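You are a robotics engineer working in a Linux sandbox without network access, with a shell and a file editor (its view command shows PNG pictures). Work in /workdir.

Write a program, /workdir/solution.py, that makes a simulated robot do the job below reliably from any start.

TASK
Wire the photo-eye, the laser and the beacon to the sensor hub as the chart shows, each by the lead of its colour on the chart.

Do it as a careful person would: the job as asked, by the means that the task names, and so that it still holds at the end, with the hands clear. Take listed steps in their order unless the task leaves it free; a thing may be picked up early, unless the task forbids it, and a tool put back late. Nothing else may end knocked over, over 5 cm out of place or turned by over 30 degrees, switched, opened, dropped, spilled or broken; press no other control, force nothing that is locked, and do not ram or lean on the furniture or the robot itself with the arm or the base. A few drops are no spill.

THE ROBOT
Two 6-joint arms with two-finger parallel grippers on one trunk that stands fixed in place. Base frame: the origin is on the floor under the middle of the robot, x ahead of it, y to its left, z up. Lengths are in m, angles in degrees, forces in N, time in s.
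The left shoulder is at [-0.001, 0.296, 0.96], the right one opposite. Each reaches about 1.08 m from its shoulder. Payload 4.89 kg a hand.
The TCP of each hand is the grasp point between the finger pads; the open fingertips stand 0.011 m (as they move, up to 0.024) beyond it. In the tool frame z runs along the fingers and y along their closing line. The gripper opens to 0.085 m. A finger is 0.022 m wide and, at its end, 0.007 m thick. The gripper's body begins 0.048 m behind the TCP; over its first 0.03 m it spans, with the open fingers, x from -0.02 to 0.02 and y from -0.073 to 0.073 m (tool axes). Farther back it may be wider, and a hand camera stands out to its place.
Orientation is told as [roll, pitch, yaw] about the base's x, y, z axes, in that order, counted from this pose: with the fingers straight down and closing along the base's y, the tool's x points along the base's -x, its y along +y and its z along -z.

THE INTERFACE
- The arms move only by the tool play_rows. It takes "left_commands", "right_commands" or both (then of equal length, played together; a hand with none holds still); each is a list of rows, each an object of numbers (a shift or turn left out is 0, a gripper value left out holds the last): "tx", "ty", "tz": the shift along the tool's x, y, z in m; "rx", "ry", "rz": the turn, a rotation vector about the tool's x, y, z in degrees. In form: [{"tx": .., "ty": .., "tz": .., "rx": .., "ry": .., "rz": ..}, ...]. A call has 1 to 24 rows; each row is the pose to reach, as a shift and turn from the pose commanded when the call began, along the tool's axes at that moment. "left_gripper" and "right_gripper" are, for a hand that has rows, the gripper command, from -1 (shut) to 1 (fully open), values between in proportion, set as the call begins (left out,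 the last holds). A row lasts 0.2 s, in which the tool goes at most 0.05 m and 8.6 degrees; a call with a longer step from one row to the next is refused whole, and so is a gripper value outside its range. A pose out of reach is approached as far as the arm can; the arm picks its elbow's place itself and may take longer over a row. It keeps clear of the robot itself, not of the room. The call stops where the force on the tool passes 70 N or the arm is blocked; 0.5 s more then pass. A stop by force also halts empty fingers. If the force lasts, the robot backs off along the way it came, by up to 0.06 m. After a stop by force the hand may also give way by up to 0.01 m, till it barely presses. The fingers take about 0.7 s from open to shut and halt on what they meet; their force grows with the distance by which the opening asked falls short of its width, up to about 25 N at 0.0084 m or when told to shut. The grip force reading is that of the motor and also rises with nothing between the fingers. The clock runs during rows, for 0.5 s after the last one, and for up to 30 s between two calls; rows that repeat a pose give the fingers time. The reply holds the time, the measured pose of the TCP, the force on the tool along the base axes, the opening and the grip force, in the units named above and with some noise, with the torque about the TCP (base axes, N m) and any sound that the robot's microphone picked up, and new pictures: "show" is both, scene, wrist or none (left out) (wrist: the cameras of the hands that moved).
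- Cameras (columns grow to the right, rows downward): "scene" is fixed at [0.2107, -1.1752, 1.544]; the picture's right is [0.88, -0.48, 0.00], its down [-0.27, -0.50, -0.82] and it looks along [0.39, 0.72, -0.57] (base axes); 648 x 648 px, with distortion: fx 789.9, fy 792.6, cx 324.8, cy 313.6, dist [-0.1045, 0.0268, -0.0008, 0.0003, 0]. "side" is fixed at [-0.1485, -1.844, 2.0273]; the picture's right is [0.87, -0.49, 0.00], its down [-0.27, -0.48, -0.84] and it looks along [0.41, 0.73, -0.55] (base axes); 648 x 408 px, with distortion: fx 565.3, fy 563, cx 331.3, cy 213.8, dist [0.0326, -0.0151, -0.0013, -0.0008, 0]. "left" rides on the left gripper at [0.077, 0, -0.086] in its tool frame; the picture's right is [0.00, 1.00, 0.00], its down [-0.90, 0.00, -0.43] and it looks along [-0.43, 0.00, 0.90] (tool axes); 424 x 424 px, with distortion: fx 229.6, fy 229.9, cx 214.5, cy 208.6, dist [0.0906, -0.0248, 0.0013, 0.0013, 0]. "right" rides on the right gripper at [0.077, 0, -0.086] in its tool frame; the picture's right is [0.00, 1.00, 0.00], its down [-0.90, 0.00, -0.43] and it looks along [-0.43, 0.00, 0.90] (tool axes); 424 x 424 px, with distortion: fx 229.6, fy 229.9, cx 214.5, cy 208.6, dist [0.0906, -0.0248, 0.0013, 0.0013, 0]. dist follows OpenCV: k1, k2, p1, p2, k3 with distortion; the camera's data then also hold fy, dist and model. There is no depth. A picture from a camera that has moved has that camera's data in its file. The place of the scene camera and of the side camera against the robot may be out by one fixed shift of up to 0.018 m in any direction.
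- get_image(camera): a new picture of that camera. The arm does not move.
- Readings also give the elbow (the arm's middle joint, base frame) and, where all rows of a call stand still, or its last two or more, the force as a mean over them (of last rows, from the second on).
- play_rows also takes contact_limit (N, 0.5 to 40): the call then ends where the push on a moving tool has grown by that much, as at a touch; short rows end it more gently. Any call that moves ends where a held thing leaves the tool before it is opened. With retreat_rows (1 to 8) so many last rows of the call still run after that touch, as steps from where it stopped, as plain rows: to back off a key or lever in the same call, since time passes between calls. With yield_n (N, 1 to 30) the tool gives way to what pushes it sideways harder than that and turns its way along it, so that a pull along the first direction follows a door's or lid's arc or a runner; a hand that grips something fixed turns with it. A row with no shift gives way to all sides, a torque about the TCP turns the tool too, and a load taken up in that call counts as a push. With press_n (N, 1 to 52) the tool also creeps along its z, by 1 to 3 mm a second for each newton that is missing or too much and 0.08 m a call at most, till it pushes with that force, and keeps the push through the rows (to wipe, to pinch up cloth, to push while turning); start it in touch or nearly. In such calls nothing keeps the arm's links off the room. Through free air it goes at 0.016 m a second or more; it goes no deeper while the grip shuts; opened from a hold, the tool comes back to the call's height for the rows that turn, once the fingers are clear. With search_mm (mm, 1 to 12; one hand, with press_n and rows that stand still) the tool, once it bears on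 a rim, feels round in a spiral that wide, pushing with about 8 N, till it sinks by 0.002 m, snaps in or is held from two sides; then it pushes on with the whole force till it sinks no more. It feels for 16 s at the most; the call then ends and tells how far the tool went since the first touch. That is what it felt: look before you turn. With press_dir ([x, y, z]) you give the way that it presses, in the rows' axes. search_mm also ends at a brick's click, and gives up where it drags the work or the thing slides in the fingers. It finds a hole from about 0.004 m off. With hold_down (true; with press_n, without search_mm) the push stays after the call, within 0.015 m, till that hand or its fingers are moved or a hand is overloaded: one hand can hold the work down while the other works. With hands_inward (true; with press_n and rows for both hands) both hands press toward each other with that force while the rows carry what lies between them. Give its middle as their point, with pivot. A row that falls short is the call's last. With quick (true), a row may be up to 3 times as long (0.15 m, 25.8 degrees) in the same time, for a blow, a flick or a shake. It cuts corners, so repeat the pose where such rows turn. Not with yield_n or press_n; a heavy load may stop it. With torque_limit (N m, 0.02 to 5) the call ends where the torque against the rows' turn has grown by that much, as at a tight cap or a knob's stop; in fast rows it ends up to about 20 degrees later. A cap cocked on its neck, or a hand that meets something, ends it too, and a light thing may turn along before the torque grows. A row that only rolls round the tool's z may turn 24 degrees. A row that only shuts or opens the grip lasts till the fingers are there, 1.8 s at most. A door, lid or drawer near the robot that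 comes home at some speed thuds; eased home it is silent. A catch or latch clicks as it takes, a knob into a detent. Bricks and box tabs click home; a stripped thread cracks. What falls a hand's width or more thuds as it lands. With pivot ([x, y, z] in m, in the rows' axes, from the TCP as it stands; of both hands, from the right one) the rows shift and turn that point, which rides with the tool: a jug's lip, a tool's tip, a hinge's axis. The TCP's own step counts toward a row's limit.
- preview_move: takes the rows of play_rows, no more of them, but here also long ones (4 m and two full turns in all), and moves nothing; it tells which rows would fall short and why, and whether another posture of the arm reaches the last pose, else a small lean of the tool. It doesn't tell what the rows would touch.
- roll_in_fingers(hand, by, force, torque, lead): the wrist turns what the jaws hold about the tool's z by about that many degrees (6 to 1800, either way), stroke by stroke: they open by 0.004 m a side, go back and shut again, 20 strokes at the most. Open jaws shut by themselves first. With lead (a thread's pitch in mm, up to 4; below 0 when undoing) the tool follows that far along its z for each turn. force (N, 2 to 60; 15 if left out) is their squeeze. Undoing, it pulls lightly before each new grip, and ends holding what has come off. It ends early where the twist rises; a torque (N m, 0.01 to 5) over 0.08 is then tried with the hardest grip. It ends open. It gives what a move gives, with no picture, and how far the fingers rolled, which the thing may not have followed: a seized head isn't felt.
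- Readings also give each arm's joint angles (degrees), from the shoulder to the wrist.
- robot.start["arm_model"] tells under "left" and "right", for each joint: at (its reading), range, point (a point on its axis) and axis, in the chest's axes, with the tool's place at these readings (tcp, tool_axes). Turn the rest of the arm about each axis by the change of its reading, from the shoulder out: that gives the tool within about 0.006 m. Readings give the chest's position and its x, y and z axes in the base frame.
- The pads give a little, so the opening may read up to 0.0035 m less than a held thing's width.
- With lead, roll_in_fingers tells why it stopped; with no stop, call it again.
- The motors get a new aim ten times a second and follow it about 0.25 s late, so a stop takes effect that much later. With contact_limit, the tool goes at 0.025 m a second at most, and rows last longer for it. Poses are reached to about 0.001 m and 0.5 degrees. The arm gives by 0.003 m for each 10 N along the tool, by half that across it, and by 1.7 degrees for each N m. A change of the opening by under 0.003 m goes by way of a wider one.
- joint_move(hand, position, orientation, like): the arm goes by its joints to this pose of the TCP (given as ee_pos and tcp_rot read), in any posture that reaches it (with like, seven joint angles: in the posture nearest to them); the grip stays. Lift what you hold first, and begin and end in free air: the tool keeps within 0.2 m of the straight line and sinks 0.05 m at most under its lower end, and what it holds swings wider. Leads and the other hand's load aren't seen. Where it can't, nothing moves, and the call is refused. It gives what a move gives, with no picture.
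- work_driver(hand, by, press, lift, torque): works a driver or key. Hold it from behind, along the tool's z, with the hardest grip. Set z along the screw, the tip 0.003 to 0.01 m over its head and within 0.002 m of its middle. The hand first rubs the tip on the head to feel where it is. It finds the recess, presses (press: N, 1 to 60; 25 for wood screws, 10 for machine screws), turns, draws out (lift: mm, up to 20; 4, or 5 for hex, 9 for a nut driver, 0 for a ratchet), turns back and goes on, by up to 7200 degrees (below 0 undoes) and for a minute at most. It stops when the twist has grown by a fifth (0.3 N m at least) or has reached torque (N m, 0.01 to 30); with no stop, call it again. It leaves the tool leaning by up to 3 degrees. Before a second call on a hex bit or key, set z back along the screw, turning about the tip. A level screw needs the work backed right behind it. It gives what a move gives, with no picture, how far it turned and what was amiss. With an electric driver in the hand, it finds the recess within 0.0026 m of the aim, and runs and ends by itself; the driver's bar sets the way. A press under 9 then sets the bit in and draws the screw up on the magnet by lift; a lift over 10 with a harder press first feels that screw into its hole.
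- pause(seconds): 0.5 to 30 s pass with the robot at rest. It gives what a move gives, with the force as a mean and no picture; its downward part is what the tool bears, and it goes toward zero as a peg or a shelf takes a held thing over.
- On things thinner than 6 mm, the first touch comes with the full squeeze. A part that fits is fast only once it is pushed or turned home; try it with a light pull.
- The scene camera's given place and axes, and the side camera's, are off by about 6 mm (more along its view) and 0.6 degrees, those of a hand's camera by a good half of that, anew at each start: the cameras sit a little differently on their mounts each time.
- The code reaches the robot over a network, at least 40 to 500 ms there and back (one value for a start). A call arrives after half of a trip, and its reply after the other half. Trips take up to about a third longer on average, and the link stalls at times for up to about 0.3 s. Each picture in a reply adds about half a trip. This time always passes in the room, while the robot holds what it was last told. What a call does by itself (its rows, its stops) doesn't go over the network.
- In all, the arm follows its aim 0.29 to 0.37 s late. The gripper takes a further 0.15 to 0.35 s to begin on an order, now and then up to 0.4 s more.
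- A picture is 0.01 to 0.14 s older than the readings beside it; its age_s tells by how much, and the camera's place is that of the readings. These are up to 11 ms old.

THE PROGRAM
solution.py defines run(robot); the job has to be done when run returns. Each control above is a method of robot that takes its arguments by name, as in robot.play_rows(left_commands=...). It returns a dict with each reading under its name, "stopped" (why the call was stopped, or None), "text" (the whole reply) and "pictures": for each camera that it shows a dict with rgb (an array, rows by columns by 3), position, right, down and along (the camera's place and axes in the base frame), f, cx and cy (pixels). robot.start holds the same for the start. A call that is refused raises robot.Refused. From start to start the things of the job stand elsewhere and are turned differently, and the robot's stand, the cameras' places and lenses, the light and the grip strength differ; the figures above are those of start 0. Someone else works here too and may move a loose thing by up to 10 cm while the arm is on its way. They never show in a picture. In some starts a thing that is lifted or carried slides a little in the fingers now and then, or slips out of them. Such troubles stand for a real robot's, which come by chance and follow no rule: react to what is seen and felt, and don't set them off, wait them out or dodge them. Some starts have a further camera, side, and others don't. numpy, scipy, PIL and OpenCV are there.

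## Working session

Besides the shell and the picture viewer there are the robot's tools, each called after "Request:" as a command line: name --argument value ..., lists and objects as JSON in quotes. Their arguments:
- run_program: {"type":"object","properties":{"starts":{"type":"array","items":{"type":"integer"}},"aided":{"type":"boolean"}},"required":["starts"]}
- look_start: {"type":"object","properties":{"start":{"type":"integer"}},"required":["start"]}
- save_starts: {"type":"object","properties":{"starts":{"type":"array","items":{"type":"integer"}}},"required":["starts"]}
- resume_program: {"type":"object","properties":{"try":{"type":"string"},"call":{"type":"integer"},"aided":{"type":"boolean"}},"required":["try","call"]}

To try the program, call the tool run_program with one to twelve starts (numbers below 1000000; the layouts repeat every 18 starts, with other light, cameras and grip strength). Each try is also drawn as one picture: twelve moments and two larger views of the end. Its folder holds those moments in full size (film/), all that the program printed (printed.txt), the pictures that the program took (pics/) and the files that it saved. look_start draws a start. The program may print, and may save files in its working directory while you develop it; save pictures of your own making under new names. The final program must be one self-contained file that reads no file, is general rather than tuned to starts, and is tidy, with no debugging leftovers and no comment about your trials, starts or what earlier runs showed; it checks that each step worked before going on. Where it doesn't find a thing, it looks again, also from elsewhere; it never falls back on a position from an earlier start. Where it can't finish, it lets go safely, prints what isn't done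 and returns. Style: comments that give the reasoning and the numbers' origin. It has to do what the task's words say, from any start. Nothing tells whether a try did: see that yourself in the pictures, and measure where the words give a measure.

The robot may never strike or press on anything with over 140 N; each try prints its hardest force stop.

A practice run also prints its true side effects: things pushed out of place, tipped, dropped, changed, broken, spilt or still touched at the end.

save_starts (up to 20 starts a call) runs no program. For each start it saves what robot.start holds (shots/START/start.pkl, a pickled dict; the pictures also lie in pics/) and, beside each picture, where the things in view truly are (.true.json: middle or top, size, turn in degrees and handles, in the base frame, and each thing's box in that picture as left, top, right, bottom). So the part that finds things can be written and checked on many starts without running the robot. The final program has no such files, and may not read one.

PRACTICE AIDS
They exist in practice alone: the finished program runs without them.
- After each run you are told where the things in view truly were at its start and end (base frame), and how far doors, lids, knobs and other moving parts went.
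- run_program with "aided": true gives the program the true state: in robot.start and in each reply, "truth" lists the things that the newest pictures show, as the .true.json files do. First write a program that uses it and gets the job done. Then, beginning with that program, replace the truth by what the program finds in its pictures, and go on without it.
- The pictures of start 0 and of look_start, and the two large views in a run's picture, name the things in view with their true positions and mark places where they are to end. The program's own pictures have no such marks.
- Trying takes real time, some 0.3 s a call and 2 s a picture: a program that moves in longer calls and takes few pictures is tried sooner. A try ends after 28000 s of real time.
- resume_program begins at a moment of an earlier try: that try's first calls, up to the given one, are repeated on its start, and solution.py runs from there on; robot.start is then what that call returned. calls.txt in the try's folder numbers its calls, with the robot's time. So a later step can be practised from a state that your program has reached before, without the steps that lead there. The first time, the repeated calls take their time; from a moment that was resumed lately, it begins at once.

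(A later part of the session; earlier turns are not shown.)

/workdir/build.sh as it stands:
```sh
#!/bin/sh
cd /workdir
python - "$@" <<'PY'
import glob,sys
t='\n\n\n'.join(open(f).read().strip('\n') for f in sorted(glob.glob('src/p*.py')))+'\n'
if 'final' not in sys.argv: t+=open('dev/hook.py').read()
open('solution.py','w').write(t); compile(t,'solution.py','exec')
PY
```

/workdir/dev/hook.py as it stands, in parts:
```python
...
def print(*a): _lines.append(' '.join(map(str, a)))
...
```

Request:
run_program --starts '[90001,286,431006,431007,431008,431009,431010,431011,431012,431013,431014,431015]' --aided true

```text
start 90001: the program ran to its end; ended at 493 s after 236 calls; force stops 0; side effects: none; picture: runs/019_start90001/film.png
truly, at the start (base frame, m): yellow lead middle [0.628, -0.258, 0.723]; yellow plug middle [0.654, -0.035, 0.727], turned -7.0 degrees; yellow plug middle [0.61, -0.481, 0.727], turned 178.0 degrees; green lead middle [0.619, -0.266, 0.724]; green plug middle [0.589, -0.044, 0.727], turned 5.0 degrees; green plug middle [0.662, -0.486, 0.727], turned -165.0 degrees; orange lead middle [0.734, -0.266, 0.723]; orange plug middle [0.744, -0.043, 0.727], turned -2.0 degrees; orange plug middle [0.724, -0.49, 0.727], turned 178.0 degrees
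truly, at the end (base frame, m): yellow lead middle [0.666, -0.141, 0.742]; yellow plug middle [0.764, -0.015, 0.766], turned -90.0 degrees; yellow plug middle [0.764, -0.277, 0.766], turned -90.0 degrees; green lead middle [0.663, -0.235, 0.743]; green plug middle [0.764, -0.115, 0.766], turned -90.0 degrees; green plug middle [0.764, -0.367, 0.766], turned -90.0 degrees; orange lead middle [0.666, -0.364, 0.747]; orange plug middle [0.764, -0.233, 0.766], turned -90.0 degrees; orange plug middle [0.764, -0.505, 0.766], turned -90.0 degrees; folded orange t-shirt middle [0.723, 0.254, 0.751], turned -89.0 degrees; folded yellow t-shirt middle [0.72, 0.258, 0.73], turned -91.0 degrees
Mog Moo Ply Ply Plg Plg Plo Plo [All three devices are wired.]

start 286: the program ran to its end; ended at 613 s after 297 calls; force stops 0; side effects: none; picture: runs/019_start286/film.png
truly, at the start (base frame, m): yellow lead middle [0.663, -0.176, 0.724]; yellow plug middle [0.705, 0.044, 0.727], turned -10.0 degrees; yellow plug middle [0.616, -0.394, 0.728], turned 166.0 degrees; green lead middle [0.641, -0.348, 0.723]; green plug middle [0.658, -0.125, 0.727], turned -6.0 degrees; green plug middle [0.623, -0.57, 0.727], turned 176.0 degrees; orange lead middle [0.728, -0.311, 0.723]; orange plug middle [0.734, -0.088, 0.727], turned -1.0 degrees; orange plug middle [0.723, -0.535, 0.727], turned 179.0 degrees
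truly, at the end (base frame, m): yellow lead middle [0.665, -0.142, 0.742]; yellow plug middle [0.764, -0.015, 0.765], turned -89.0 degrees; yellow plug middle [0.764, -0.277, 0.766], turned -90.0 degrees; green lead middle [0.663, -0.235, 0.745]; green plug middle [0.764, -0.115, 0.766], turned -90.0 degrees; green plug middle [0.764, -0.367, 0.766], turned -90.0 degrees; orange lead middle [0.667, -0.373, 0.754]; orange plug middle [0.764, -0.233, 0.766], turned 90.0 degrees; orange plug middle [0.764, -0.505, 0.766], turned 90.0 degrees; folded orange t-shirt middle [0.723, 0.254, 0.751], turned -89.0 degrees; folded yellow t-shirt middle [0.72, 0.258, 0.73], turned -91.0 degrees
Mog Moo Moo Ply Mog Ply Plg Plg Plo Plo [All three devices are wired.]

start 431006: the program ran to its end; ended at 654 s after 305 calls; force stops 0; side effects: none; picture: runs/019_start431006/film.png
truly, at the start (base frame, m): yellow lead middle [0.715, -0.305, 0.723]; yellow plug middle [0.698, -0.085, 0.727], turned -2.0 degrees; yellow plug middle [0.738, -0.525, 0.727], turned 179.0 degrees; green lead middle [0.735, -0.3, 0.724]; green plug middle [0.757, -0.078, 0.727], turned 6.0 degrees; green plug middle [0.683, -0.518, 0.727], turned 167.0 degrees; orange lead middle [0.786, -0.388, 0.723]; orange plug middle [0.773, -0.164, 0.727], turned 2.0 degrees; orange plug middle [0.8, -0.611, 0.727], turned -176.0 degrees; folded orange t-shirt middle [0.773, 0.204, 0.751], turned -89.0 degrees; folded yellow t-shirt middle [0.77, 0.208, 0.73], turned -91.0 degrees
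truly, at the end (base frame, m): yellow lead middle [0.716, -0.191, 0.742]; yellow plug middle [0.814, -0.065, 0.766], turned -90.0 degrees; yellow plug middle [0.814, -0.328, 0.766], turned -90.0 degrees; green lead middle [0.713, -0.286, 0.742]; green plug middle [0.814, -0.165, 0.766], turned -89.0 degrees; green plug middle [0.814, -0.417, 0.766], turned -90.0 degrees; orange lead middle [0.718, -0.423, 0.75]; orange plug middle [0.813, -0.283, 0.765], turned 90.0 degrees; orange plug middle [0.814, -0.555, 0.766], turned 90.0 degrees; folded orange t-shirt middle [0.773, 0.204, 0.751], turned -89.0 degrees; folded yellow t-shirt middle [0.77, 0.208, 0.73], turned -91.0 degrees
Mog Moo Moo Ply Ply Plg Moo Plg Plo Moo Plo [All three devices are wired.]

start 431007: the program ran to its end; ended at 479 s after 241 calls; force stops 0; side effects: none; picture: runs/019_start431007/film.png
truly, at the start (base frame, m): yellow lead middle [0.706, -0.267, 0.727]; yellow plug middle [0.723, -0.044, 0.727], turned 175.0 degrees; yellow plug middle [0.69, -0.491, 0.727], turned -4.0 degrees; green lead middle [0.668, -0.387, 0.723]; green plug middle [0.68, -0.163, 0.727], turned -3.0 degrees; green plug middle [0.656, -0.61, 0.727], turned 177.0 degrees; orange lead middle [0.755, -0.36, 0.723]; orange plug middle [0.785, -0.139, 0.727], turned -5.0 degrees; orange plug middle [0.754, -0.583, 0.727], turned -171.0 degrees
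truly, at the end (base frame, m): yellow lead middle [0.717, -0.202, 0.746]; yellow plug middle [0.814, -0.065, 0.766], turned 90.0 degrees; yellow plug middle [0.814, -0.327, 0.765], turned 91.0 degrees; green lead middle [0.713, -0.285, 0.742]; green plug middle [0.814, -0.165, 0.765], turned -90.0 degrees; green plug middle [0.814, -0.417, 0.766], turned -90.0 degrees; orange lead middle [0.716, -0.412, 0.746]; orange plug middle [0.814, -0.283, 0.765], turned -90.0 degrees; orange plug middle [0.814, -0.555, 0.766], turned -90.0 degrees; folded orange t-shirt middle [0.773, 0.204, 0.751], turned -89.0 degrees; folded yellow t-shirt middle [0.77, 0.208, 0.73], turned -91.0 degrees
Mog Moo Ply Ply Plg Plg Plo Plo [All three devices are wired.]

start 431008: the program ran to its end; ended at 644 s after 273 calls; force stops 0; side effects: none; picture: runs/019_start431008/film.png
truly, at the start (base frame, m): yellow lead middle [0.663, -0.176, 0.724]; yellow plug middle [0.705, 0.043, 0.727], turned -10.0 degrees; yellow plug middle [0.616, -0.395, 0.728], turned 165.0 degrees; green lead middle [0.641, -0.348, 0.723]; green plug middle [0.658, -0.126, 0.727], turned -6.0 degrees; green plug middle [0.622, -0.57, 0.727], turned 175.0 degrees; orange lead middle [0.728, -0.311, 0.723]; orange plug middle [0.733, -0.088, 0.727], turned -1.0 degrees; orange plug middle [0.723, -0.535, 0.727], turned 179.0 degrees; folded orange t-shirt middle [0.723, 0.254, 0.751], turned -89.0 degrees; folded yellow t-shirt middle [0.72, 0.257, 0.73], turned -91.0 degrees
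truly, at the end (base frame, m): yellow lead middle [0.665, -0.141, 0.743]; yellow plug middle [0.764, -0.015, 0.766], turned -90.0 degrees; yellow plug middle [0.764, -0.278, 0.766], turned -91.0 degrees; green lead middle [0.662, -0.235, 0.745]; green plug middle [0.764, -0.115, 0.766], turned -90.0 degrees; green plug middle [0.763, -0.368, 0.766], turned -91.0 degrees; orange lead middle [0.667, -0.373, 0.753]; orange plug middle [0.764, -0.233, 0.766], turned 90.0 degrees; orange plug middle [0.764, -0.505, 0.766], turned 90.0 degrees; folded orange t-shirt middle [0.723, 0.254, 0.751], turned -89.0 degrees; folded yellow t-shirt middle [0.72, 0.257, 0.73], turned -91.0 degrees
Mog Moo Moo Ply Mog Ply Plg Plg Plo Plo [All three devices are wired.]

start 431009: the program ran to its end; ended at 581 s after 269 calls; force stops 0; side effects: none; picture: runs/019_start431009/film.png
truly, at the start (base frame, m): yellow lead middle [0.71, -0.274, 0.723]; yellow plug middle [0.686, -0.053, 0.727], turned 10.0 degrees; yellow plug middle [0.689, -0.493, 0.727], turned 164.0 degrees; green lead middle [0.653, -0.34, 0.723]; green plug middle [0.622, -0.119, 0.727], turned 8.0 degrees; green plug middle [0.686, -0.561, 0.727], turned -170.0 degrees; orange lead middle [0.775, -0.357, 0.723]; orange plug middle [0.791, -0.134, 0.727], turned -4.0 degrees; orange plug middle [0.758, -0.58, 0.727], turned 174.0 degrees
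truly, at the end (base frame, m): yellow lead middle [0.716, -0.191, 0.742]; yellow plug middle [0.814, -0.065, 0.766], turned -90.0 degrees; yellow plug middle [0.814, -0.327, 0.766], turned -90.0 degrees; green lead middle [0.713, -0.285, 0.743]; green plug middle [0.814, -0.165, 0.766], turned -90.0 degrees; green plug middle [0.814, -0.417, 0.766], turned -90.0 degrees; orange lead middle [0.717, -0.413, 0.747]; orange plug middle [0.814, -0.283, 0.766], turned -90.0 degrees; orange plug middle [0.814, -0.555, 0.766], turned -90.0 degrees; folded orange t-shirt middle [0.773, 0.204, 0.751], turned -89.0 degrees; folded yellow t-shirt middle [0.77, 0.208, 0.73], turned -91.0 degrees
Mog Moo Ply Ply Plg [The green plug did not go in.] Plg Plg Plo Plo [All three devices are wired.]

start 431010: the program ran to its end; ended at 635 s after 294 calls; force stops 0; side effects: none; picture: runs/019_start431010/film.png
truly, at the start (base frame, m): yellow lead middle [0.711, -0.235, 0.724]; yellow plug middle [0.747, -0.013, 0.727], turned -9.0 degrees; yellow plug middle [0.667, -0.454, 0.727], turned 167.0 degrees; green lead middle [0.688, -0.344, 0.723]; green plug middle [0.649, -0.126, 0.727], turned 7.0 degrees; green plug middle [0.725, -0.562, 0.727], turned -176.0 degrees; orange lead middle [0.795, -0.385, 0.723]; orange plug middle [0.793, -0.161, 0.727], turned 1.0 degrees; orange plug middle [0.798, -0.608, 0.727], turned -179.0 degrees; folded orange t-shirt middle [0.773, 0.204, 0.751], turned -89.0 degrees
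truly, at the end (base frame, m): yellow lead middle [0.715, -0.191, 0.742]; yellow plug middle [0.814, -0.065, 0.766], turned -90.0 degrees; yellow plug middle [0.814, -0.327, 0.766], turned -90.0 degrees; green lead middle [0.713, -0.285, 0.744]; green plug middle [0.814, -0.165, 0.766], turned -90.0 degrees; green plug middle [0.814, -0.418, 0.766], turned -90.0 degrees; orange lead middle [0.717, -0.414, 0.747]; orange plug middle [0.814, -0.283, 0.766], turned -90.0 degrees; orange plug middle [0.814, -0.555, 0.766], turned -90.0 degrees; folded orange t-shirt middle [0.773, 0.204, 0.751], turned -89.0 degrees; folded yellow t-shirt middle [0.77, 0.208, 0.73], turned -91.0 degrees
Mog Moo Moo Ply Mog Ply Plg Plg Plo Plo [All three devices are wired.]

start 431011: the program ran to its end; ended at 558 s after 240 calls; force stops 0; side effects: none; picture: runs/019_start431011/film.png
truly, at the start (base frame, m): yellow lead middle [0.628, -0.258, 0.723]; yellow plug middle [0.654, -0.035, 0.727], turned -7.0 degrees; yellow plug middle [0.61, -0.481, 0.727], turned 178.0 degrees; green lead middle [0.619, -0.266, 0.724]; green plug middle [0.589, -0.044, 0.727], turned 5.0 degrees; green plug middle [0.662, -0.486, 0.727], turned -165.0 degrees; orange lead middle [0.734, -0.266, 0.723]; orange plug middle [0.744, -0.043, 0.727], turned -2.0 degrees; orange plug middle [0.724, -0.49, 0.727], turned 178.0 degrees; folded orange t-shirt middle [0.723, 0.254, 0.751], turned -89.0 degrees
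truly, at the end (base frame, m): yellow lead middle [0.666, -0.141, 0.742]; yellow plug middle [0.764, -0.015, 0.766], turned -90.0 degrees; yellow plug middle [0.764, -0.277, 0.766], turned -90.0 degrees; green lead middle [0.663, -0.235, 0.742]; green plug middle [0.764, -0.115, 0.766], turned -90.0 degrees; green plug middle [0.764, -0.367, 0.766], turned -90.0 degrees; orange lead middle [0.667, -0.363, 0.746]; orange plug middle [0.764, -0.233, 0.766], turned -90.0 degrees; orange plug middle [0.764, -0.505, 0.766], turned -90.0 degrees; folded orange t-shirt middle [0.723, 0.254, 0.751], turned -89.0 degrees; folded yellow t-shirt middle [0.72, 0.258, 0.73], turned -91.0 degrees
Mog Moo Ply Ply Plg Plg Plo Plo [All three devices are wired.]

start 431012: the program ran to its end; ended at 688 s after 296 calls; force stops 0; side effects: none; picture: runs/019_start431012/film.png
truly, at the start (base frame, m): yellow lead middle [0.699, -0.205, 0.724]; yellow plug middle [0.711, 0.019, 0.727], turned -2.0 degrees; yellow plug middle [0.689, -0.427, 0.727], turned -180.0 degrees; green lead middle [0.646, -0.303, 0.723]; green plug middle [0.642, -0.08, 0.727], turned 1.0 degrees; green plug middle [0.65, -0.527, 0.727], turned -179.0 degrees; orange lead middle [0.715, -0.352, 0.724]; orange plug middle [0.726, -0.13, 0.728], turned -5.0 degrees; orange plug middle [0.709, -0.575, 0.727], turned 179.0 degrees
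truly, at the end (base frame, m): yellow lead middle [0.665, -0.145, 0.742]; yellow plug middle [0.764, -0.016, 0.766], turned -89.0 degrees; yellow plug middle [0.764, -0.278, 0.766], turned -90.0 degrees; green lead middle [0.663, -0.235, 0.742]; green plug middle [0.764, -0.115, 0.766], turned -90.0 degrees; green plug middle [0.764, -0.368, 0.766], turned -90.0 degrees; orange lead middle [0.667, -0.364, 0.747]; orange plug middle [0.764, -0.233, 0.766], turned -90.0 degrees; orange plug middle [0.764, -0.505, 0.766], turned -90.0 degrees; folded orange t-shirt middle [0.723, 0.254, 0.751], turned -89.0 degrees; folded yellow t-shirt middle [0.72, 0.257, 0.73], turned -91.0 degrees
Mog Moo Ply Moo Moo Ply Plg Plg Plo Plo [All three devices are wired.]

start 431013: the program ran to its end; ended at 509 s after 259 calls; force stops 0; side effects: none; picture: runs/019_start431013/film.png
truly, at the start (base frame, m): yellow lead middle [0.698, -0.244, 0.723]; yellow plug middle [0.716, -0.024, 0.727], turned -11.0 degrees; yellow plug middle [0.696, -0.465, 0.727], turned 179.0 degrees; green lead middle [0.624, -0.319, 0.723]; green plug middle [0.617, -0.095, 0.727], turned 2.0 degrees; green plug middle [0.631, -0.542, 0.727], turned -178.0 degrees; orange lead middle [0.758, -0.371, 0.726]; orange plug middle [0.742, -0.148, 0.727], turned -176.0 degrees; orange plug middle [0.754, -0.595, 0.727], turned -4.0 degrees; folded orange t-shirt middle [0.723, 0.254, 0.751], turned -89.0 degrees; folded yellow t-shirt middle [0.72, 0.258, 0.73], turned -91.0 degrees
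truly, at the end (base frame, m): yellow lead middle [0.665, -0.141, 0.743]; yellow plug middle [0.764, -0.015, 0.766], turned -90.0 degrees; yellow plug middle [0.764, -0.278, 0.766], turned -90.0 degrees; green lead middle [0.662, -0.235, 0.745]; green plug middle [0.764, -0.115, 0.766], turned -90.0 degrees; green plug middle [0.764, -0.368, 0.766], turned -90.0 degrees; orange lead middle [0.666, -0.373, 0.754]; orange plug middle [0.764, -0.233, 0.766], turned 90.0 degrees; orange plug middle [0.764, -0.505, 0.766], turned 90.0 degrees; folded orange t-shirt middle [0.723, 0.254, 0.751], turned -89.0 degrees; folded yellow t-shirt middle [0.72, 0.258, 0.73], turned -91.0 degrees
Mog Moo Moy Ply Ply Plg Plg Plo Plo [All three devices are wired.]

start 431014: the program ran to its end; ended at 590 s after 280 calls; force stops 0; side effects: none; picture: runs/019_start431014/film.png
truly, at the start (base frame, m): yellow lead middle [0.707, -0.189, 0.723]; yellow plug middle [0.709, 0.035, 0.727], turned 0.0 degrees; yellow plug middle [0.706, -0.413, 0.727], turned 180.0 degrees; green lead middle [0.66, -0.365, 0.723]; green plug middle [0.644, -0.141, 0.727], turned 4.0 degrees; green plug middle [0.675, -0.588, 0.727], turned -176.0 degrees; orange lead middle [0.752, -0.343, 0.723]; orange plug middle [0.75, -0.119, 0.727], turned 0.0 degrees; orange plug middle [0.753, -0.567, 0.727], turned -180.0 degrees; folded orange t-shirt middle [0.723, 0.254, 0.751], turned -89.0 degrees
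truly, at the end (base frame, m): yellow lead middle [0.665, -0.141, 0.743]; yellow plug middle [0.764, -0.015, 0.765], turned -90.0 degrees; yellow plug middle [0.764, -0.278, 0.766], turned -90.0 degrees; green lead middle [0.663, -0.235, 0.744]; green plug middle [0.764, -0.115, 0.766], turned -90.0 degrees; green plug middle [0.764, -0.367, 0.766], turned -90.0 degrees; orange lead middle [0.668, -0.373, 0.751]; orange plug middle [0.764, -0.233, 0.766], turned 90.0 degrees; orange plug middle [0.764, -0.505, 0.766], turned 90.0 degrees; folded orange t-shirt middle [0.723, 0.254, 0.751], turned -89.0 degrees; folded yellow t-shirt middle [0.72, 0.258, 0.73], turned -91.0 degrees
Mog Moo Moo Ply Ply Plg Plg Plo Moo Plo [All three devices are wired.]

start 431015: the program ran to its end; ended at 532 s after 261 calls; force stops 0; side effects: none; picture: runs/019_start431015/film.png
truly, at the start (base frame, m): yellow lead middle [0.683, -0.177, 0.723]; yellow plug middle [0.683, 0.046, 0.727], turned 1.0 degrees; yellow plug middle [0.674, -0.4, 0.727], turned 176.0 degrees; green lead middle [0.633, -0.24, 0.723]; green plug middle [0.634, -0.017, 0.727], turned -2.0 degrees; green plug middle [0.634, -0.464, 0.727], turned -180.0 degrees; orange lead middle [0.679, -0.304, 0.724]; orange plug middle [0.654, -0.087, 0.727], turned -5.0 degrees; orange plug middle [0.727, -0.52, 0.727], turned -173.0 degrees; folded orange t-shirt middle [0.723, 0.254, 0.751], turned -89.0 degrees; folded yellow t-shirt middle [0.72, 0.258, 0.73], turned -91.0 degrees
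truly, at the end (base frame, m): yellow lead middle [0.665, -0.14, 0.742]; yellow plug middle [0.764, -0.015, 0.766], turned -90.0 degrees; yellow plug middle [0.764, -0.277, 0.766], turned -90.0 degrees; green lead middle [0.663, -0.235, 0.742]; green plug middle [0.764, -0.115, 0.765], turned -90.0 degrees; green plug middle [0.764, -0.367, 0.765], turned -90.0 degrees; orange lead middle [0.667, -0.364, 0.746]; orange plug middle [0.764, -0.233, 0.766], turned -90.0 degrees; orange plug middle [0.764, -0.505, 0.766], turned -90.0 degrees; folded orange t-shirt middle [0.723, 0.254, 0.751], turned -89.0 degrees; folded yellow t-shirt middle [0.72, 0.258, 0.73], turned -91.0 degrees
Mog Moo Moo Ply Ply Plg Plg Plo Plo [All three devices are wired.]
```

```bash
cd /workdir; grep -B6 -A6 "did not go" runs/019_start431009/full.txt | cut -c1-140; python - <<'EOF'
import glob,re,numpy as np
R=[]
for f in sorted(glob.glob('runs/019_*/full.txt')):
    for l in open(f):
        if l.startswith('   held'):
            v=[float(x) for x in re.findall(r'-?\d+\.?\d*(?:e-?\d+)?',l)]
            if len(v)==9: R.append(v)
R=np.array(R); print(len(R)); np.set_printoptions(suppress=True,precision=4,linewidth=150)
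R[:,3]=abs(R[:,3])
print(np.percentile(R,[0,5,50,95,100],axis=0)[:,[0,1,2,3,4,5,7,8]])
EOF
```

```text
287 7 y:0.496 g:0.468 o:0.470 -22.3 -21.2
Plugging the green lead into its left socket.
   plug [-0.236 -0.2    0.007] 91 0.149
   held [(array([  6.7,   0.1, -15.9]), -92.0, 103)] [-0.0436  0.1488  0.0619] 0.0143
   push False [-0.0319  0.1491  0.0619] None
   after [-2.7  0.2 -0.3] stopped in row 14 
The green plug did not go in.
356 5 y:0.482 g:0.464 o:0.326! -22.1 -21.1
Plugging the green lead into its left socket.
   plug [-0.24   0.233  0.007] 95 0.149
   held [(array([  4.5,   0.3, -17.2]), -89.0, 90)] [-0.0434  0.1486  0.0622] 0.0147
   push True [-0.02    0.148   0.0621] snap
   after [-3.4 -2.5  0.1] stopped in row 20 
73
[[  3.5     -0.6    -17.8     89.      89.      -0.0439   0.0603   0.0143]
 [  4.04    -0.54   -17.34    89.      90.      -0.0436   0.0611   0.0146]
 [  5.7      0.     -16.8     90.      90.      -0.0431   0.0621   0.0148]
 [  7.3      0.5    -16.12    91.      94.      -0.0423   0.063    0.0151]
 [  8.3      0.6    -15.8     92.     103.      -0.042    0.0633   0.0152]]
```

```bash
cd /workdir && ./build.sh final && awk 'length>100' solution.py; grep -c "pickle\|_Rec\|truth" solution.py; md5sum solution.py; cp solution.py dev/final_b.py; python -c "print([ (s,s%18) for s in (720006,720017,720018,720023)])"
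```

```text
0
375f2356a3767357baef930475db0612  solution.py
[(720006, 6), (720017, 17), (720018, 0), (720023, 5)]
```

Request:
run_program --starts '[720006,720007,720008,720009,720010,720011,720012,720013,720014,720015,720016,720017]'

```text
start 720006: the program ran to its end; ended at 602 s after 283 calls; force stops 0; side effects: none; picture: runs/020_start720006/film.png
truly, at the start (base frame, m): yellow lead middle [0.64, -0.221, 0.724]; yellow plug middle [0.699, -0.005, 0.727], turned -13.0 degrees; yellow plug middle [0.592, -0.44, 0.727], turned 171.0 degrees; green lead middle [0.638, -0.351, 0.723]; green plug middle [0.606, -0.131, 0.727], turned 3.0 degrees; green plug middle [0.675, -0.57, 0.727], turned -171.0 degrees; orange lead middle [0.716, -0.327, 0.723]; orange plug middle [0.706, -0.103, 0.727], turned 3.0 degrees; orange plug middle [0.727, -0.55, 0.727], turned -177.0 degrees; folded orange t-shirt middle [0.723, 0.254, 0.751], turned -89.0 degrees; folded yellow t-shirt middle [0.72, 0.258, 0.73], turned -91.0 degrees
truly, at the end (base frame, m): yellow lead middle [0.666, -0.141, 0.742]; yellow plug middle [0.764, -0.015, 0.766], turned -90.0 degrees; yellow plug middle [0.764, -0.277, 0.766], turned -90.0 degrees; green lead middle [0.663, -0.235, 0.743]; green plug middle [0.764, -0.115, 0.766], turned -90.0 degrees; green plug middle [0.764, -0.367, 0.766], turned -90.0 degrees; orange lead middle [0.667, -0.364, 0.746]; orange plug middle [0.764, -0.233, 0.766], turned -89.0 degrees; orange plug middle [0.764, -0.505, 0.766], turned -90.0 degrees; folded orange t-shirt middle [0.723, 0.254, 0.751], turned -89.0 degrees; folded yellow t-shirt middle [0.72, 0.258, 0.73], turned -91.0 degrees
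Moving the green lead.
Moving the orange lead.
Moving the orange lead.
Plugging the yellow lead into its left socket.
Moving the green lead.
Plugging the yellow lead into its right socket.
Plugging the green lead into its left socket.
Plugging the green lead into its right socket.
Plugging the orange lead into its left socket.
Plugging the orange lead into its right socket.
All three devices are wired.

start 720007: the program ran to its end; ended at 532 s after 255 calls; force stops 0; side effects: none; picture: runs/020_start720007/film.png
truly, at the start (base frame, m): yellow lead middle [0.636, -0.186, 0.723]; yellow plug middle [0.617, 0.037, 0.727], turned 5.0 degrees; yellow plug middle [0.655, -0.409, 0.727], turned -175.0 degrees; green lead middle [0.617, -0.311, 0.723]; green plug middle [0.603, -0.088, 0.727], turned 4.0 degrees; green plug middle [0.631, -0.535, 0.727], turned -176.0 degrees; orange lead middle [0.686, -0.305, 0.723]; orange plug middle [0.671, -0.082, 0.727], turned 4.0 degrees; orange plug middle [0.7, -0.528, 0.727], turned -176.0 degrees; folded orange t-shirt middle [0.673, 0.254, 0.751], turned -89.0 degrees; folded yellow t-shirt middle [0.67, 0.258, 0.73], turned -91.0 degrees
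truly, at the end (base frame, m): yellow lead middle [0.615, -0.14, 0.743]; yellow plug middle [0.714, -0.015, 0.766], turned -90.0 degrees; yellow plug middle [0.714, -0.277, 0.766], turned -90.0 degrees; green lead middle [0.612, -0.234, 0.745]; green plug middle [0.714, -0.115, 0.766], turned -90.0 degrees; green plug middle [0.714, -0.367, 0.766], turned -90.0 degrees; orange lead middle [0.617, -0.373, 0.754]; orange plug middle [0.714, -0.233, 0.766], turned 90.0 degrees; orange plug middle [0.714, -0.505, 0.766], turned 90.0 degrees; folded orange t-shirt middle [0.673, 0.254, 0.751], turned -89.0 degrees; folded yellow t-shirt middle [0.67, 0.258, 0.73], turned -91.0 degrees
Moving the green lead.
Moving the orange lead.
Moving the orange lead.
Plugging the yellow lead into its left socket.
Plugging the yellow lead into its right socket.
Plugging the green lead into its left socket.
Plugging the green lead into its right socket.
Plugging the orange lead into its left socket.
Plugging the orange lead into its right socket.
All three devices are wired.

start 720008: the program ran to its end; ended at 598 s after 264 calls; force stops 0; side effects: none; picture: runs/020_start720008/film.png
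truly, at the start (base frame, m): yellow lead middle [0.645, -0.258, 0.724]; yellow plug middle [0.683, -0.037, 0.727], turned -6.0 degrees; yellow plug middle [0.61, -0.479, 0.727], turned 176.0 degrees; green lead middle [0.636, -0.339, 0.723]; green plug middle [0.593, -0.12, 0.727], turned 20.0 degrees; green plug middle [0.641, -0.561, 0.727], turned 175.0 degrees; orange lead middle [0.743, -0.259, 0.723]; orange plug middle [0.743, -0.036, 0.727], turned 0.0 degrees; orange plug middle [0.742, -0.483, 0.727], turned 180.0 degrees
truly, at the end (base frame, m): yellow lead middle [0.665, -0.141, 0.742]; yellow plug middle [0.764, -0.015, 0.766], turned -90.0 degrees; yellow plug middle [0.764, -0.277, 0.766], turned -90.0 degrees; green lead middle [0.663, -0.235, 0.743]; green plug middle [0.764, -0.115, 0.766], turned -90.0 degrees; green plug middle [0.764, -0.367, 0.766], turned -90.0 degrees; orange lead middle [0.667, -0.364, 0.747]; orange plug middle [0.764, -0.233, 0.766], turned -90.0 degrees; orange plug middle [0.764, -0.505, 0.766], turned -90.0 degrees; folded orange t-shirt middle [0.723, 0.254, 0.751], turned -89.0 degrees; folded yellow t-shirt middle [0.72, 0.258, 0.73], turned -91.0 degrees
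Moving the green lead.
Moving the orange lead.
Plugging the yellow lead into its left socket.
Moving the green lead.
Plugging the yellow lead into its right socket.
Plugging the green lead into its left socket.
Plugging the green lead into its right socket.
Plugging the orange lead into its left socket.
Plugging the orange lead into its right socket.
All three devices are wired.

start 720009: the program ran to its end; ended at 685 s after 304 calls; force stops 0; side effects: none; picture: runs/020_start720009/film.png
truly, at the start (base frame, m): yellow lead middle [0.752, -0.263, 0.726]; yellow plug middle [0.729, -0.044, 0.727], turned 14.0 degrees; yellow plug middle [0.704, -0.474, 0.727], turned 153.0 degrees; green lead middle [0.619, -0.294, 0.723]; green plug middle [0.626, -0.07, 0.727], turned -2.0 degrees; green plug middle [0.612, -0.517, 0.727], turned 178.0 degrees; orange lead middle [0.754, -0.331, 0.725]; orange plug middle [0.756, -0.108, 0.727], turned 0.0 degrees; orange plug middle [0.717, -0.548, 0.727], turned 161.0 degrees; folded orange t-shirt middle [0.723, 0.204, 0.751], turned -89.0 degrees
truly, at the end (base frame, m): yellow lead middle [0.665, -0.191, 0.742]; yellow plug middle [0.764, -0.065, 0.766], turned -90.0 degrees; yellow plug middle [0.764, -0.328, 0.766], turned -90.0 degrees; green lead middle [0.663, -0.285, 0.743]; green plug middle [0.764, -0.165, 0.766], turned -90.0 degrees; green plug middle [0.764, -0.418, 0.766], turned -90.0 degrees; orange lead middle [0.667, -0.413, 0.747]; orange plug middle [0.764, -0.283, 0.766], turned -90.0 degrees; orange plug middle [0.764, -0.555, 0.766], turned -90.0 degrees; folded orange t-shirt middle [0.723, 0.204, 0.751], turned -89.0 degrees; folded yellow t-shirt middle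 [0.72, 0.207, 0.73], turned -91.0 degrees
Moving the green lead.
Moving the orange lead.
Moving the orange lead.
Plugging the yellow lead into its left socket.
Moving the orange lead.
Plugging the yellow lead into its right socket.
Plugging the green lead into its left socket.
Plugging the green lead into its right socket.
Plugging the orange lead into its left socket.
Plugging the orange lead into its right socket.
All three devices are wired.

start 720010: the program ran to its end; ended at 614 s after 260 calls; force stops 0; side effects: none; picture: runs/020_start720010/film.png
truly, at the start (base frame, m): yellow lead middle [0.666, -0.212, 0.724]; yellow plug middle [0.688, 0.011, 0.727], turned -2.0 degrees; yellow plug middle [0.615, -0.429, 0.727], turned 163.0 degrees; green lead middle [0.647, -0.239, 0.723]; green plug middle [0.616, -0.02, 0.727], turned 4.0 degrees; green plug middle [0.684, -0.456, 0.727], turned -178.0 degrees; orange lead middle [0.742, -0.257, 0.723]; orange plug middle [0.749, -0.034, 0.727], turned -2.0 degrees; orange plug middle [0.735, -0.481, 0.727], turned 178.0 degrees; folded orange t-shirt middle [0.723, 0.254, 0.751], turned -89.0 degrees; folded yellow t-shirt middle [0.72, 0.258, 0.73], turned -91.0 degrees
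truly, at the end (base frame, m): yellow lead middle [0.667, -0.148, 0.747]; yellow plug middle [0.764, -0.015, 0.766], turned 89.0 degrees; yellow plug middle [0.764, -0.277, 0.766], turned 92.0 degrees; green lead middle [0.663, -0.235, 0.744]; green plug middle [0.764, -0.115, 0.766], turned -90.0 degrees; green plug middle [0.764, -0.367, 0.766], turned -90.0 degrees; orange lead middle [0.666, -0.363, 0.748]; orange plug middle [0.764, -0.233, 0.766], turned -90.0 degrees; orange plug middle [0.764, -0.505, 0.766], turned -90.0 degrees; folded orange t-shirt middle [0.723, 0.254, 0.751], turned -89.0 degrees; folded yellow t-shirt middle [0.72, 0.258, 0.73], turned -91.0 degrees
Moving the green lead.
Moving the orange lead.
Plugging the yellow lead into its left socket.
Moving the green lead.
Plugging the yellow lead into its right socket.
Plugging the green lead into its left socket.
Plugging the green lead into its right socket.
Plugging the orange lead into its left socket.
Plugging the orange lead into its right socket.
All three devices are wired.

start 720011: the program ran to its end; ended at 545 s after 257 calls; force stops 0; side effects: none; picture: runs/020_start720011/film.png
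truly, at the start (base frame, m): yellow lead middle [0.624, -0.246, 0.723]; yellow plug middle [0.636, -0.023, 0.727], turned -3.0 degrees; yellow plug middle [0.613, -0.47, 0.727], turned 177.0 degrees; green lead middle [0.656, -0.358, 0.723]; green plug middle [0.637, -0.135, 0.727], turned 5.0 degrees; green plug middle [0.676, -0.581, 0.727], turned -175.0 degrees; orange lead middle [0.747, -0.271, 0.723]; orange plug middle [0.745, -0.047, 0.727], turned 1.0 degrees; orange plug middle [0.749, -0.495, 0.727], turned -179.0 degrees; folded orange t-shirt middle [0.723, 0.254, 0.751], turned -89.0 degrees
truly, at the end (base frame, m): yellow lead middle [0.665, -0.141, 0.742]; yellow plug middle [0.764, -0.015, 0.766], turned -90.0 degrees; yellow plug middle [0.764, -0.277, 0.766], turned -90.0 degrees; green lead middle [0.663, -0.235, 0.743]; green plug middle [0.764, -0.115, 0.766], turned -90.0 degrees; green plug middle [0.764, -0.368, 0.766], turned -90.0 degrees; orange lead middle [0.667, -0.363, 0.746]; orange plug middle [0.764, -0.233, 0.766], turned -90.0 degrees; orange plug middle [0.764, -0.505, 0.766], turned -90.0 degrees; folded orange t-shirt middle [0.723, 0.254, 0.751], turned -89.0 degrees; folded yellow t-shirt middle [0.72, 0.258, 0.73], turned -91.0 degrees
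Moving the green lead.
Moving the orange lead.
Plugging the yellow lead into its left socket.
Moving the green lead.
Plugging the yellow lead into its right socket.
Plugging the green lead into its left socket.
Plugging the green lead into its right socket.
Plugging the orange lead into its left socket.
Plugging the orange lead into its right socket.
All three devices are wired.

start 720012: the program ran to its end; ended at 529 s after 232 calls; force stops 0; side effects: none; picture: runs/020_start720012/film.png
truly, at the start (base frame, m): yellow lead middle [0.695, -0.194, 0.723]; yellow plug middle [0.66, 0.028, 0.727], turned 11.0 degrees; yellow plug middle [0.745, -0.413, 0.727], turned -160.0 degrees; green lead middle [0.629, -0.341, 0.723]; green plug middle [0.607, -0.119, 0.727], turned 6.0 degrees; green plug middle [0.651, -0.564, 0.727], turned -174.0 degrees; orange lead middle [0.707, -0.341, 0.724]; orange plug middle [0.716, -0.121, 0.728], turned -11.0 degrees; orange plug middle [0.712, -0.564, 0.727], turned 178.0 degrees
truly, at the end (base frame, m): yellow lead middle [0.666, -0.14, 0.742]; yellow plug middle [0.764, -0.015, 0.766], turned -90.0 degrees; yellow plug middle [0.764, -0.277, 0.766], turned -90.0 degrees; green lead middle [0.663, -0.235, 0.743]; green plug middle [0.764, -0.115, 0.766], turned -90.0 degrees; green plug middle [0.764, -0.367, 0.766], turned -90.0 degrees; orange lead middle [0.667, -0.364, 0.744]; orange plug middle [0.764, -0.233, 0.766], turned -89.0 degrees; orange plug middle [0.763, -0.505, 0.765], turned -89.0 degrees; folded orange t-shirt middle [0.723, 0.254, 0.751], turned -89.0 degrees; folded yellow t-shirt middle [0.72, 0.258, 0.73], turned -91.0 degrees
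Moving the green lead.
Moving the orange lead.
Plugging the yellow lead into its left socket.
Plugging the yellow lead into its right socket.
Plugging the green lead into its left socket.
Plugging the green lead into its right socket.
Plugging the orange lead into its left socket.
Plugging the orange lead into its right socket.
All three devices are wired.

start 720013: the program ran to its end; ended at 582 s after 238 calls; force stops 0; side effects: none; picture: runs/020_start720013/film.png
truly, at the start (base frame, m): yellow lead middle [0.69, -0.179, 0.723]; yellow plug middle [0.706, 0.042, 0.727], turned -5.0 degrees; yellow plug middle [0.685, -0.403, 0.727], turned 178.0 degrees; green lead middle [0.62, -0.219, 0.723]; green plug middle [0.608, 0.005, 0.727], turned 3.0 degrees; green plug middle [0.632, -0.442, 0.727], turned -177.0 degrees; orange lead middle [0.726, -0.349, 0.723]; orange plug middle [0.724, -0.125, 0.727], turned 6.0 degrees; orange plug middle [0.703, -0.57, 0.727], turned 170.0 degrees
truly, at the end (base frame, m): yellow lead middle [0.665, -0.14, 0.743]; yellow plug middle [0.764, -0.015, 0.766], turned -90.0 degrees; yellow plug middle [0.764, -0.278, 0.766], turned -90.0 degrees; green lead middle [0.663, -0.235, 0.744]; green plug middle [0.764, -0.115, 0.766], turned -90.0 degrees; green plug middle [0.764, -0.368, 0.766], turned -90.0 degrees; orange lead middle [0.667, -0.363, 0.748]; orange plug middle [0.764, -0.233, 0.766], turned -90.0 degrees; orange plug middle [0.764, -0.505, 0.766], turned -90.0 degrees; folded orange t-shirt middle [0.723, 0.254, 0.751], turned -89.0 degrees; folded yellow t-shirt middle [0.72, 0.257, 0.73], turned -91.0 degrees
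Moving the green lead.
Moving the orange lead.
Plugging the yellow lead into its left socket.
Plugging the yellow lead into its right socket.
Plugging the green lead into its left socket.
Plugging the green lead into its right socket.
Plugging the orange lead into its left socket.
Plugging the orange lead into its right socket.
All three devices are wired.

start 720014: the program ran to its end; ended at 817 s after 328 calls; force stops 0; side effects: none; picture: runs/020_start720014/film.png
truly, at the start (base frame, m): yellow lead middle [0.715, -0.305, 0.723]; yellow plug middle [0.698, -0.085, 0.727], turned -2.0 degrees; yellow plug middle [0.738, -0.525, 0.727], turned 179.0 degrees; green lead middle [0.735, -0.3, 0.724]; green plug middle [0.757, -0.078, 0.727], turned 6.0 degrees; green plug middle [0.683, -0.518, 0.727], turned 167.0 degrees; orange lead middle [0.786, -0.388, 0.723]; orange plug middle [0.773, -0.164, 0.727], turned 2.0 degrees; orange plug middle [0.8, -0.611, 0.727], turned -176.0 degrees
truly, at the end (base frame, m): yellow lead middle [0.716, -0.191, 0.742]; yellow plug middle [0.814, -0.065, 0.766], turned -90.0 degrees; yellow plug middle [0.814, -0.327, 0.766], turned -90.0 degrees; green lead middle [0.713, -0.286, 0.742]; green plug middle [0.813, -0.165, 0.765], turned -89.0 degrees; green plug middle [0.814, -0.417, 0.766], turned -90.0 degrees; orange lead middle [0.717, -0.413, 0.747]; orange plug middle [0.814, -0.283, 0.766], turned -90.0 degrees; orange plug middle [0.814, -0.555, 0.766], turned -90.0 degrees; folded orange t-shirt middle [0.773, 0.204, 0.751], turned -89.0 degrees; folded yellow t-shirt middle [0.77, 0.208, 0.73], turned -91.0 degrees
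Moving the green lead.
Moving the orange lead.
Moving the orange lead.
Plugging the yellow lead into its left socket.
Moving the green lead.
Plugging the yellow lead into its right socket.
Moving the orange lead.
Plugging the green lead into its left socket.
Moving the orange lead.
Plugging the green lead into its right socket.
Plugging the orange lead into its left socket.
Plugging the orange lead into its right socket.
All three devices are wired.

start 720015: the program ran to its end; ended at 487 s after 237 calls; force stops 0; side effects: none; picture: runs/020_start720015/film.png
truly, at the start (base frame, m): yellow lead middle [0.706, -0.267, 0.727]; yellow plug middle [0.723, -0.044, 0.727], turned 175.0 degrees; yellow plug middle [0.69, -0.491, 0.727], turned -4.0 degrees; green lead middle [0.668, -0.387, 0.723]; green plug middle [0.68, -0.163, 0.727], turned -3.0 degrees; green plug middle [0.656, -0.61, 0.727], turned 177.0 degrees; orange lead middle [0.755, -0.36, 0.723]; orange plug middle [0.785, -0.139, 0.727], turned -5.0 degrees; orange plug middle [0.754, -0.583, 0.727], turned -171.0 degrees; folded orange t-shirt middle [0.773, 0.204, 0.751], turned -89.0 degrees
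truly, at the end (base frame, m): yellow lead middle [0.718, -0.203, 0.747]; yellow plug middle [0.814, -0.065, 0.766], turned 90.0 degrees; yellow plug middle [0.814, -0.327, 0.766], turned 90.0 degrees; green lead middle [0.713, -0.285, 0.743]; green plug middle [0.814, -0.165, 0.766], turned -90.0 degrees; green plug middle [0.814, -0.417, 0.766], turned -90.0 degrees; orange lead middle [0.716, -0.413, 0.748]; orange plug middle [0.814, -0.283, 0.766], turned -90.0 degrees; orange plug middle [0.814, -0.555, 0.766], turned -90.0 degrees; folded orange t-shirt middle [0.773, 0.204, 0.751], turned -89.0 degrees; folded yellow t-shirt middle [0.77, 0.208, 0.73], turned -91.0 degrees
Moving the green lead.
Moving the orange lead.
Plugging the yellow lead into its left socket.
Plugging the yellow lead into its right socket.
Plugging the green lead into its left socket.
Plugging the green lead into its right socket.
Plugging the orange lead into its left socket.
Plugging the orange lead into its right socket.
All three devices are wired.

start 720016: the program ran to its end; ended at 725 s after 292 calls; force stops 0; side effects: none; picture: runs/020_start720016/film.png
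truly, at the start (base frame, m): yellow lead middle [0.663, -0.176, 0.724]; yellow plug middle [0.705, 0.043, 0.727], turned -10.0 degrees; yellow plug middle [0.616, -0.395, 0.728], turned 165.0 degrees; green lead middle [0.641, -0.348, 0.723]; green plug middle [0.658, -0.126, 0.727], turned -6.0 degrees; green plug middle [0.622, -0.57, 0.727], turned 175.0 degrees; orange lead middle [0.728, -0.311, 0.723]; orange plug middle [0.733, -0.088, 0.727], turned -1.0 degrees; orange plug middle [0.723, -0.535, 0.727], turned 179.0 degrees; folded orange t-shirt middle [0.723, 0.254, 0.751], turned -89.0 degrees; folded yellow t-shirt middle [0.72, 0.257, 0.73], turned -91.0 degrees
truly, at the end (base frame, m): yellow lead middle [0.666, -0.141, 0.742]; yellow plug middle [0.764, -0.015, 0.766], turned -90.0 degrees; yellow plug middle [0.764, -0.278, 0.766], turned -90.0 degrees; green lead middle [0.663, -0.235, 0.743]; green plug middle [0.764, -0.115, 0.766], turned -90.0 degrees; green plug middle [0.764, -0.368, 0.766], turned -90.0 degrees; orange lead middle [0.666, -0.364, 0.746]; orange plug middle [0.764, -0.233, 0.766], turned -90.0 degrees; orange plug middle [0.763, -0.505, 0.766], turned -90.0 degrees; folded orange t-shirt middle [0.723, 0.254, 0.751], turned -89.0 degrees; folded yellow t-shirt middle [0.72, 0.257, 0.73], turned -91.0 degrees
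Moving the green lead.
Moving the orange lead.
Moving the orange lead.
Plugging the yellow lead into its left socket.
Moving the green lead.
Plugging the yellow lead into its right socket.
Plugging the green lead into its left socket.
Plugging the green lead into its right socket.
Plugging the orange lead into its left socket.
Plugging the orange lead into its right socket.
All three devices are wired.

start 720017: the program ran to its end; ended at 495 s after 230 calls; force stops 0; side effects: none; picture: runs/020_start720017/film.png
truly, at the start (base frame, m): yellow lead middle [0.71, -0.274, 0.723]; yellow plug middle [0.686, -0.053, 0.727], turned 10.0 degrees; yellow plug middle [0.689, -0.493, 0.727], turned 164.0 degrees; green lead middle [0.653, -0.34, 0.723]; green plug middle [0.622, -0.119, 0.727], turned 8.0 degrees; green plug middle [0.686, -0.561, 0.727], turned -170.0 degrees; orange lead middle [0.775, -0.357, 0.723]; orange plug middle [0.791, -0.134, 0.727], turned -4.0 degrees; orange plug middle [0.758, -0.58, 0.727], turned 174.0 degrees
truly, at the end (base frame, m): yellow lead middle [0.715, -0.191, 0.742]; yellow plug middle [0.814, -0.065, 0.766], turned -90.0 degrees; yellow plug middle [0.814, -0.327, 0.766], turned -90.0 degrees; green lead middle [0.713, -0.285, 0.743]; green plug middle [0.814, -0.165, 0.766], turned -90.0 degrees; green plug middle [0.814, -0.418, 0.766], turned -90.0 degrees; orange lead middle [0.716, -0.414, 0.747]; orange plug middle [0.814, -0.283, 0.766], turned -90.0 degrees; orange plug middle [0.814, -0.555, 0.766], turned -90.0 degrees; folded orange t-shirt middle [0.773, 0.204, 0.751], turned -89.0 degrees; folded yellow t-shirt middle [0.77, 0.208, 0.73], turned -91.0 degrees
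Moving the green lead.
Moving the orange lead.
Plugging the yellow lead into its left socket.
Plugging the yellow lead into its right socket.
Plugging the green lead into its left socket.
Plugging the green lead into its right socket.
Plugging the orange lead into its left socket.
Plugging the orange lead into its right socket.
All three devices are wired.
```

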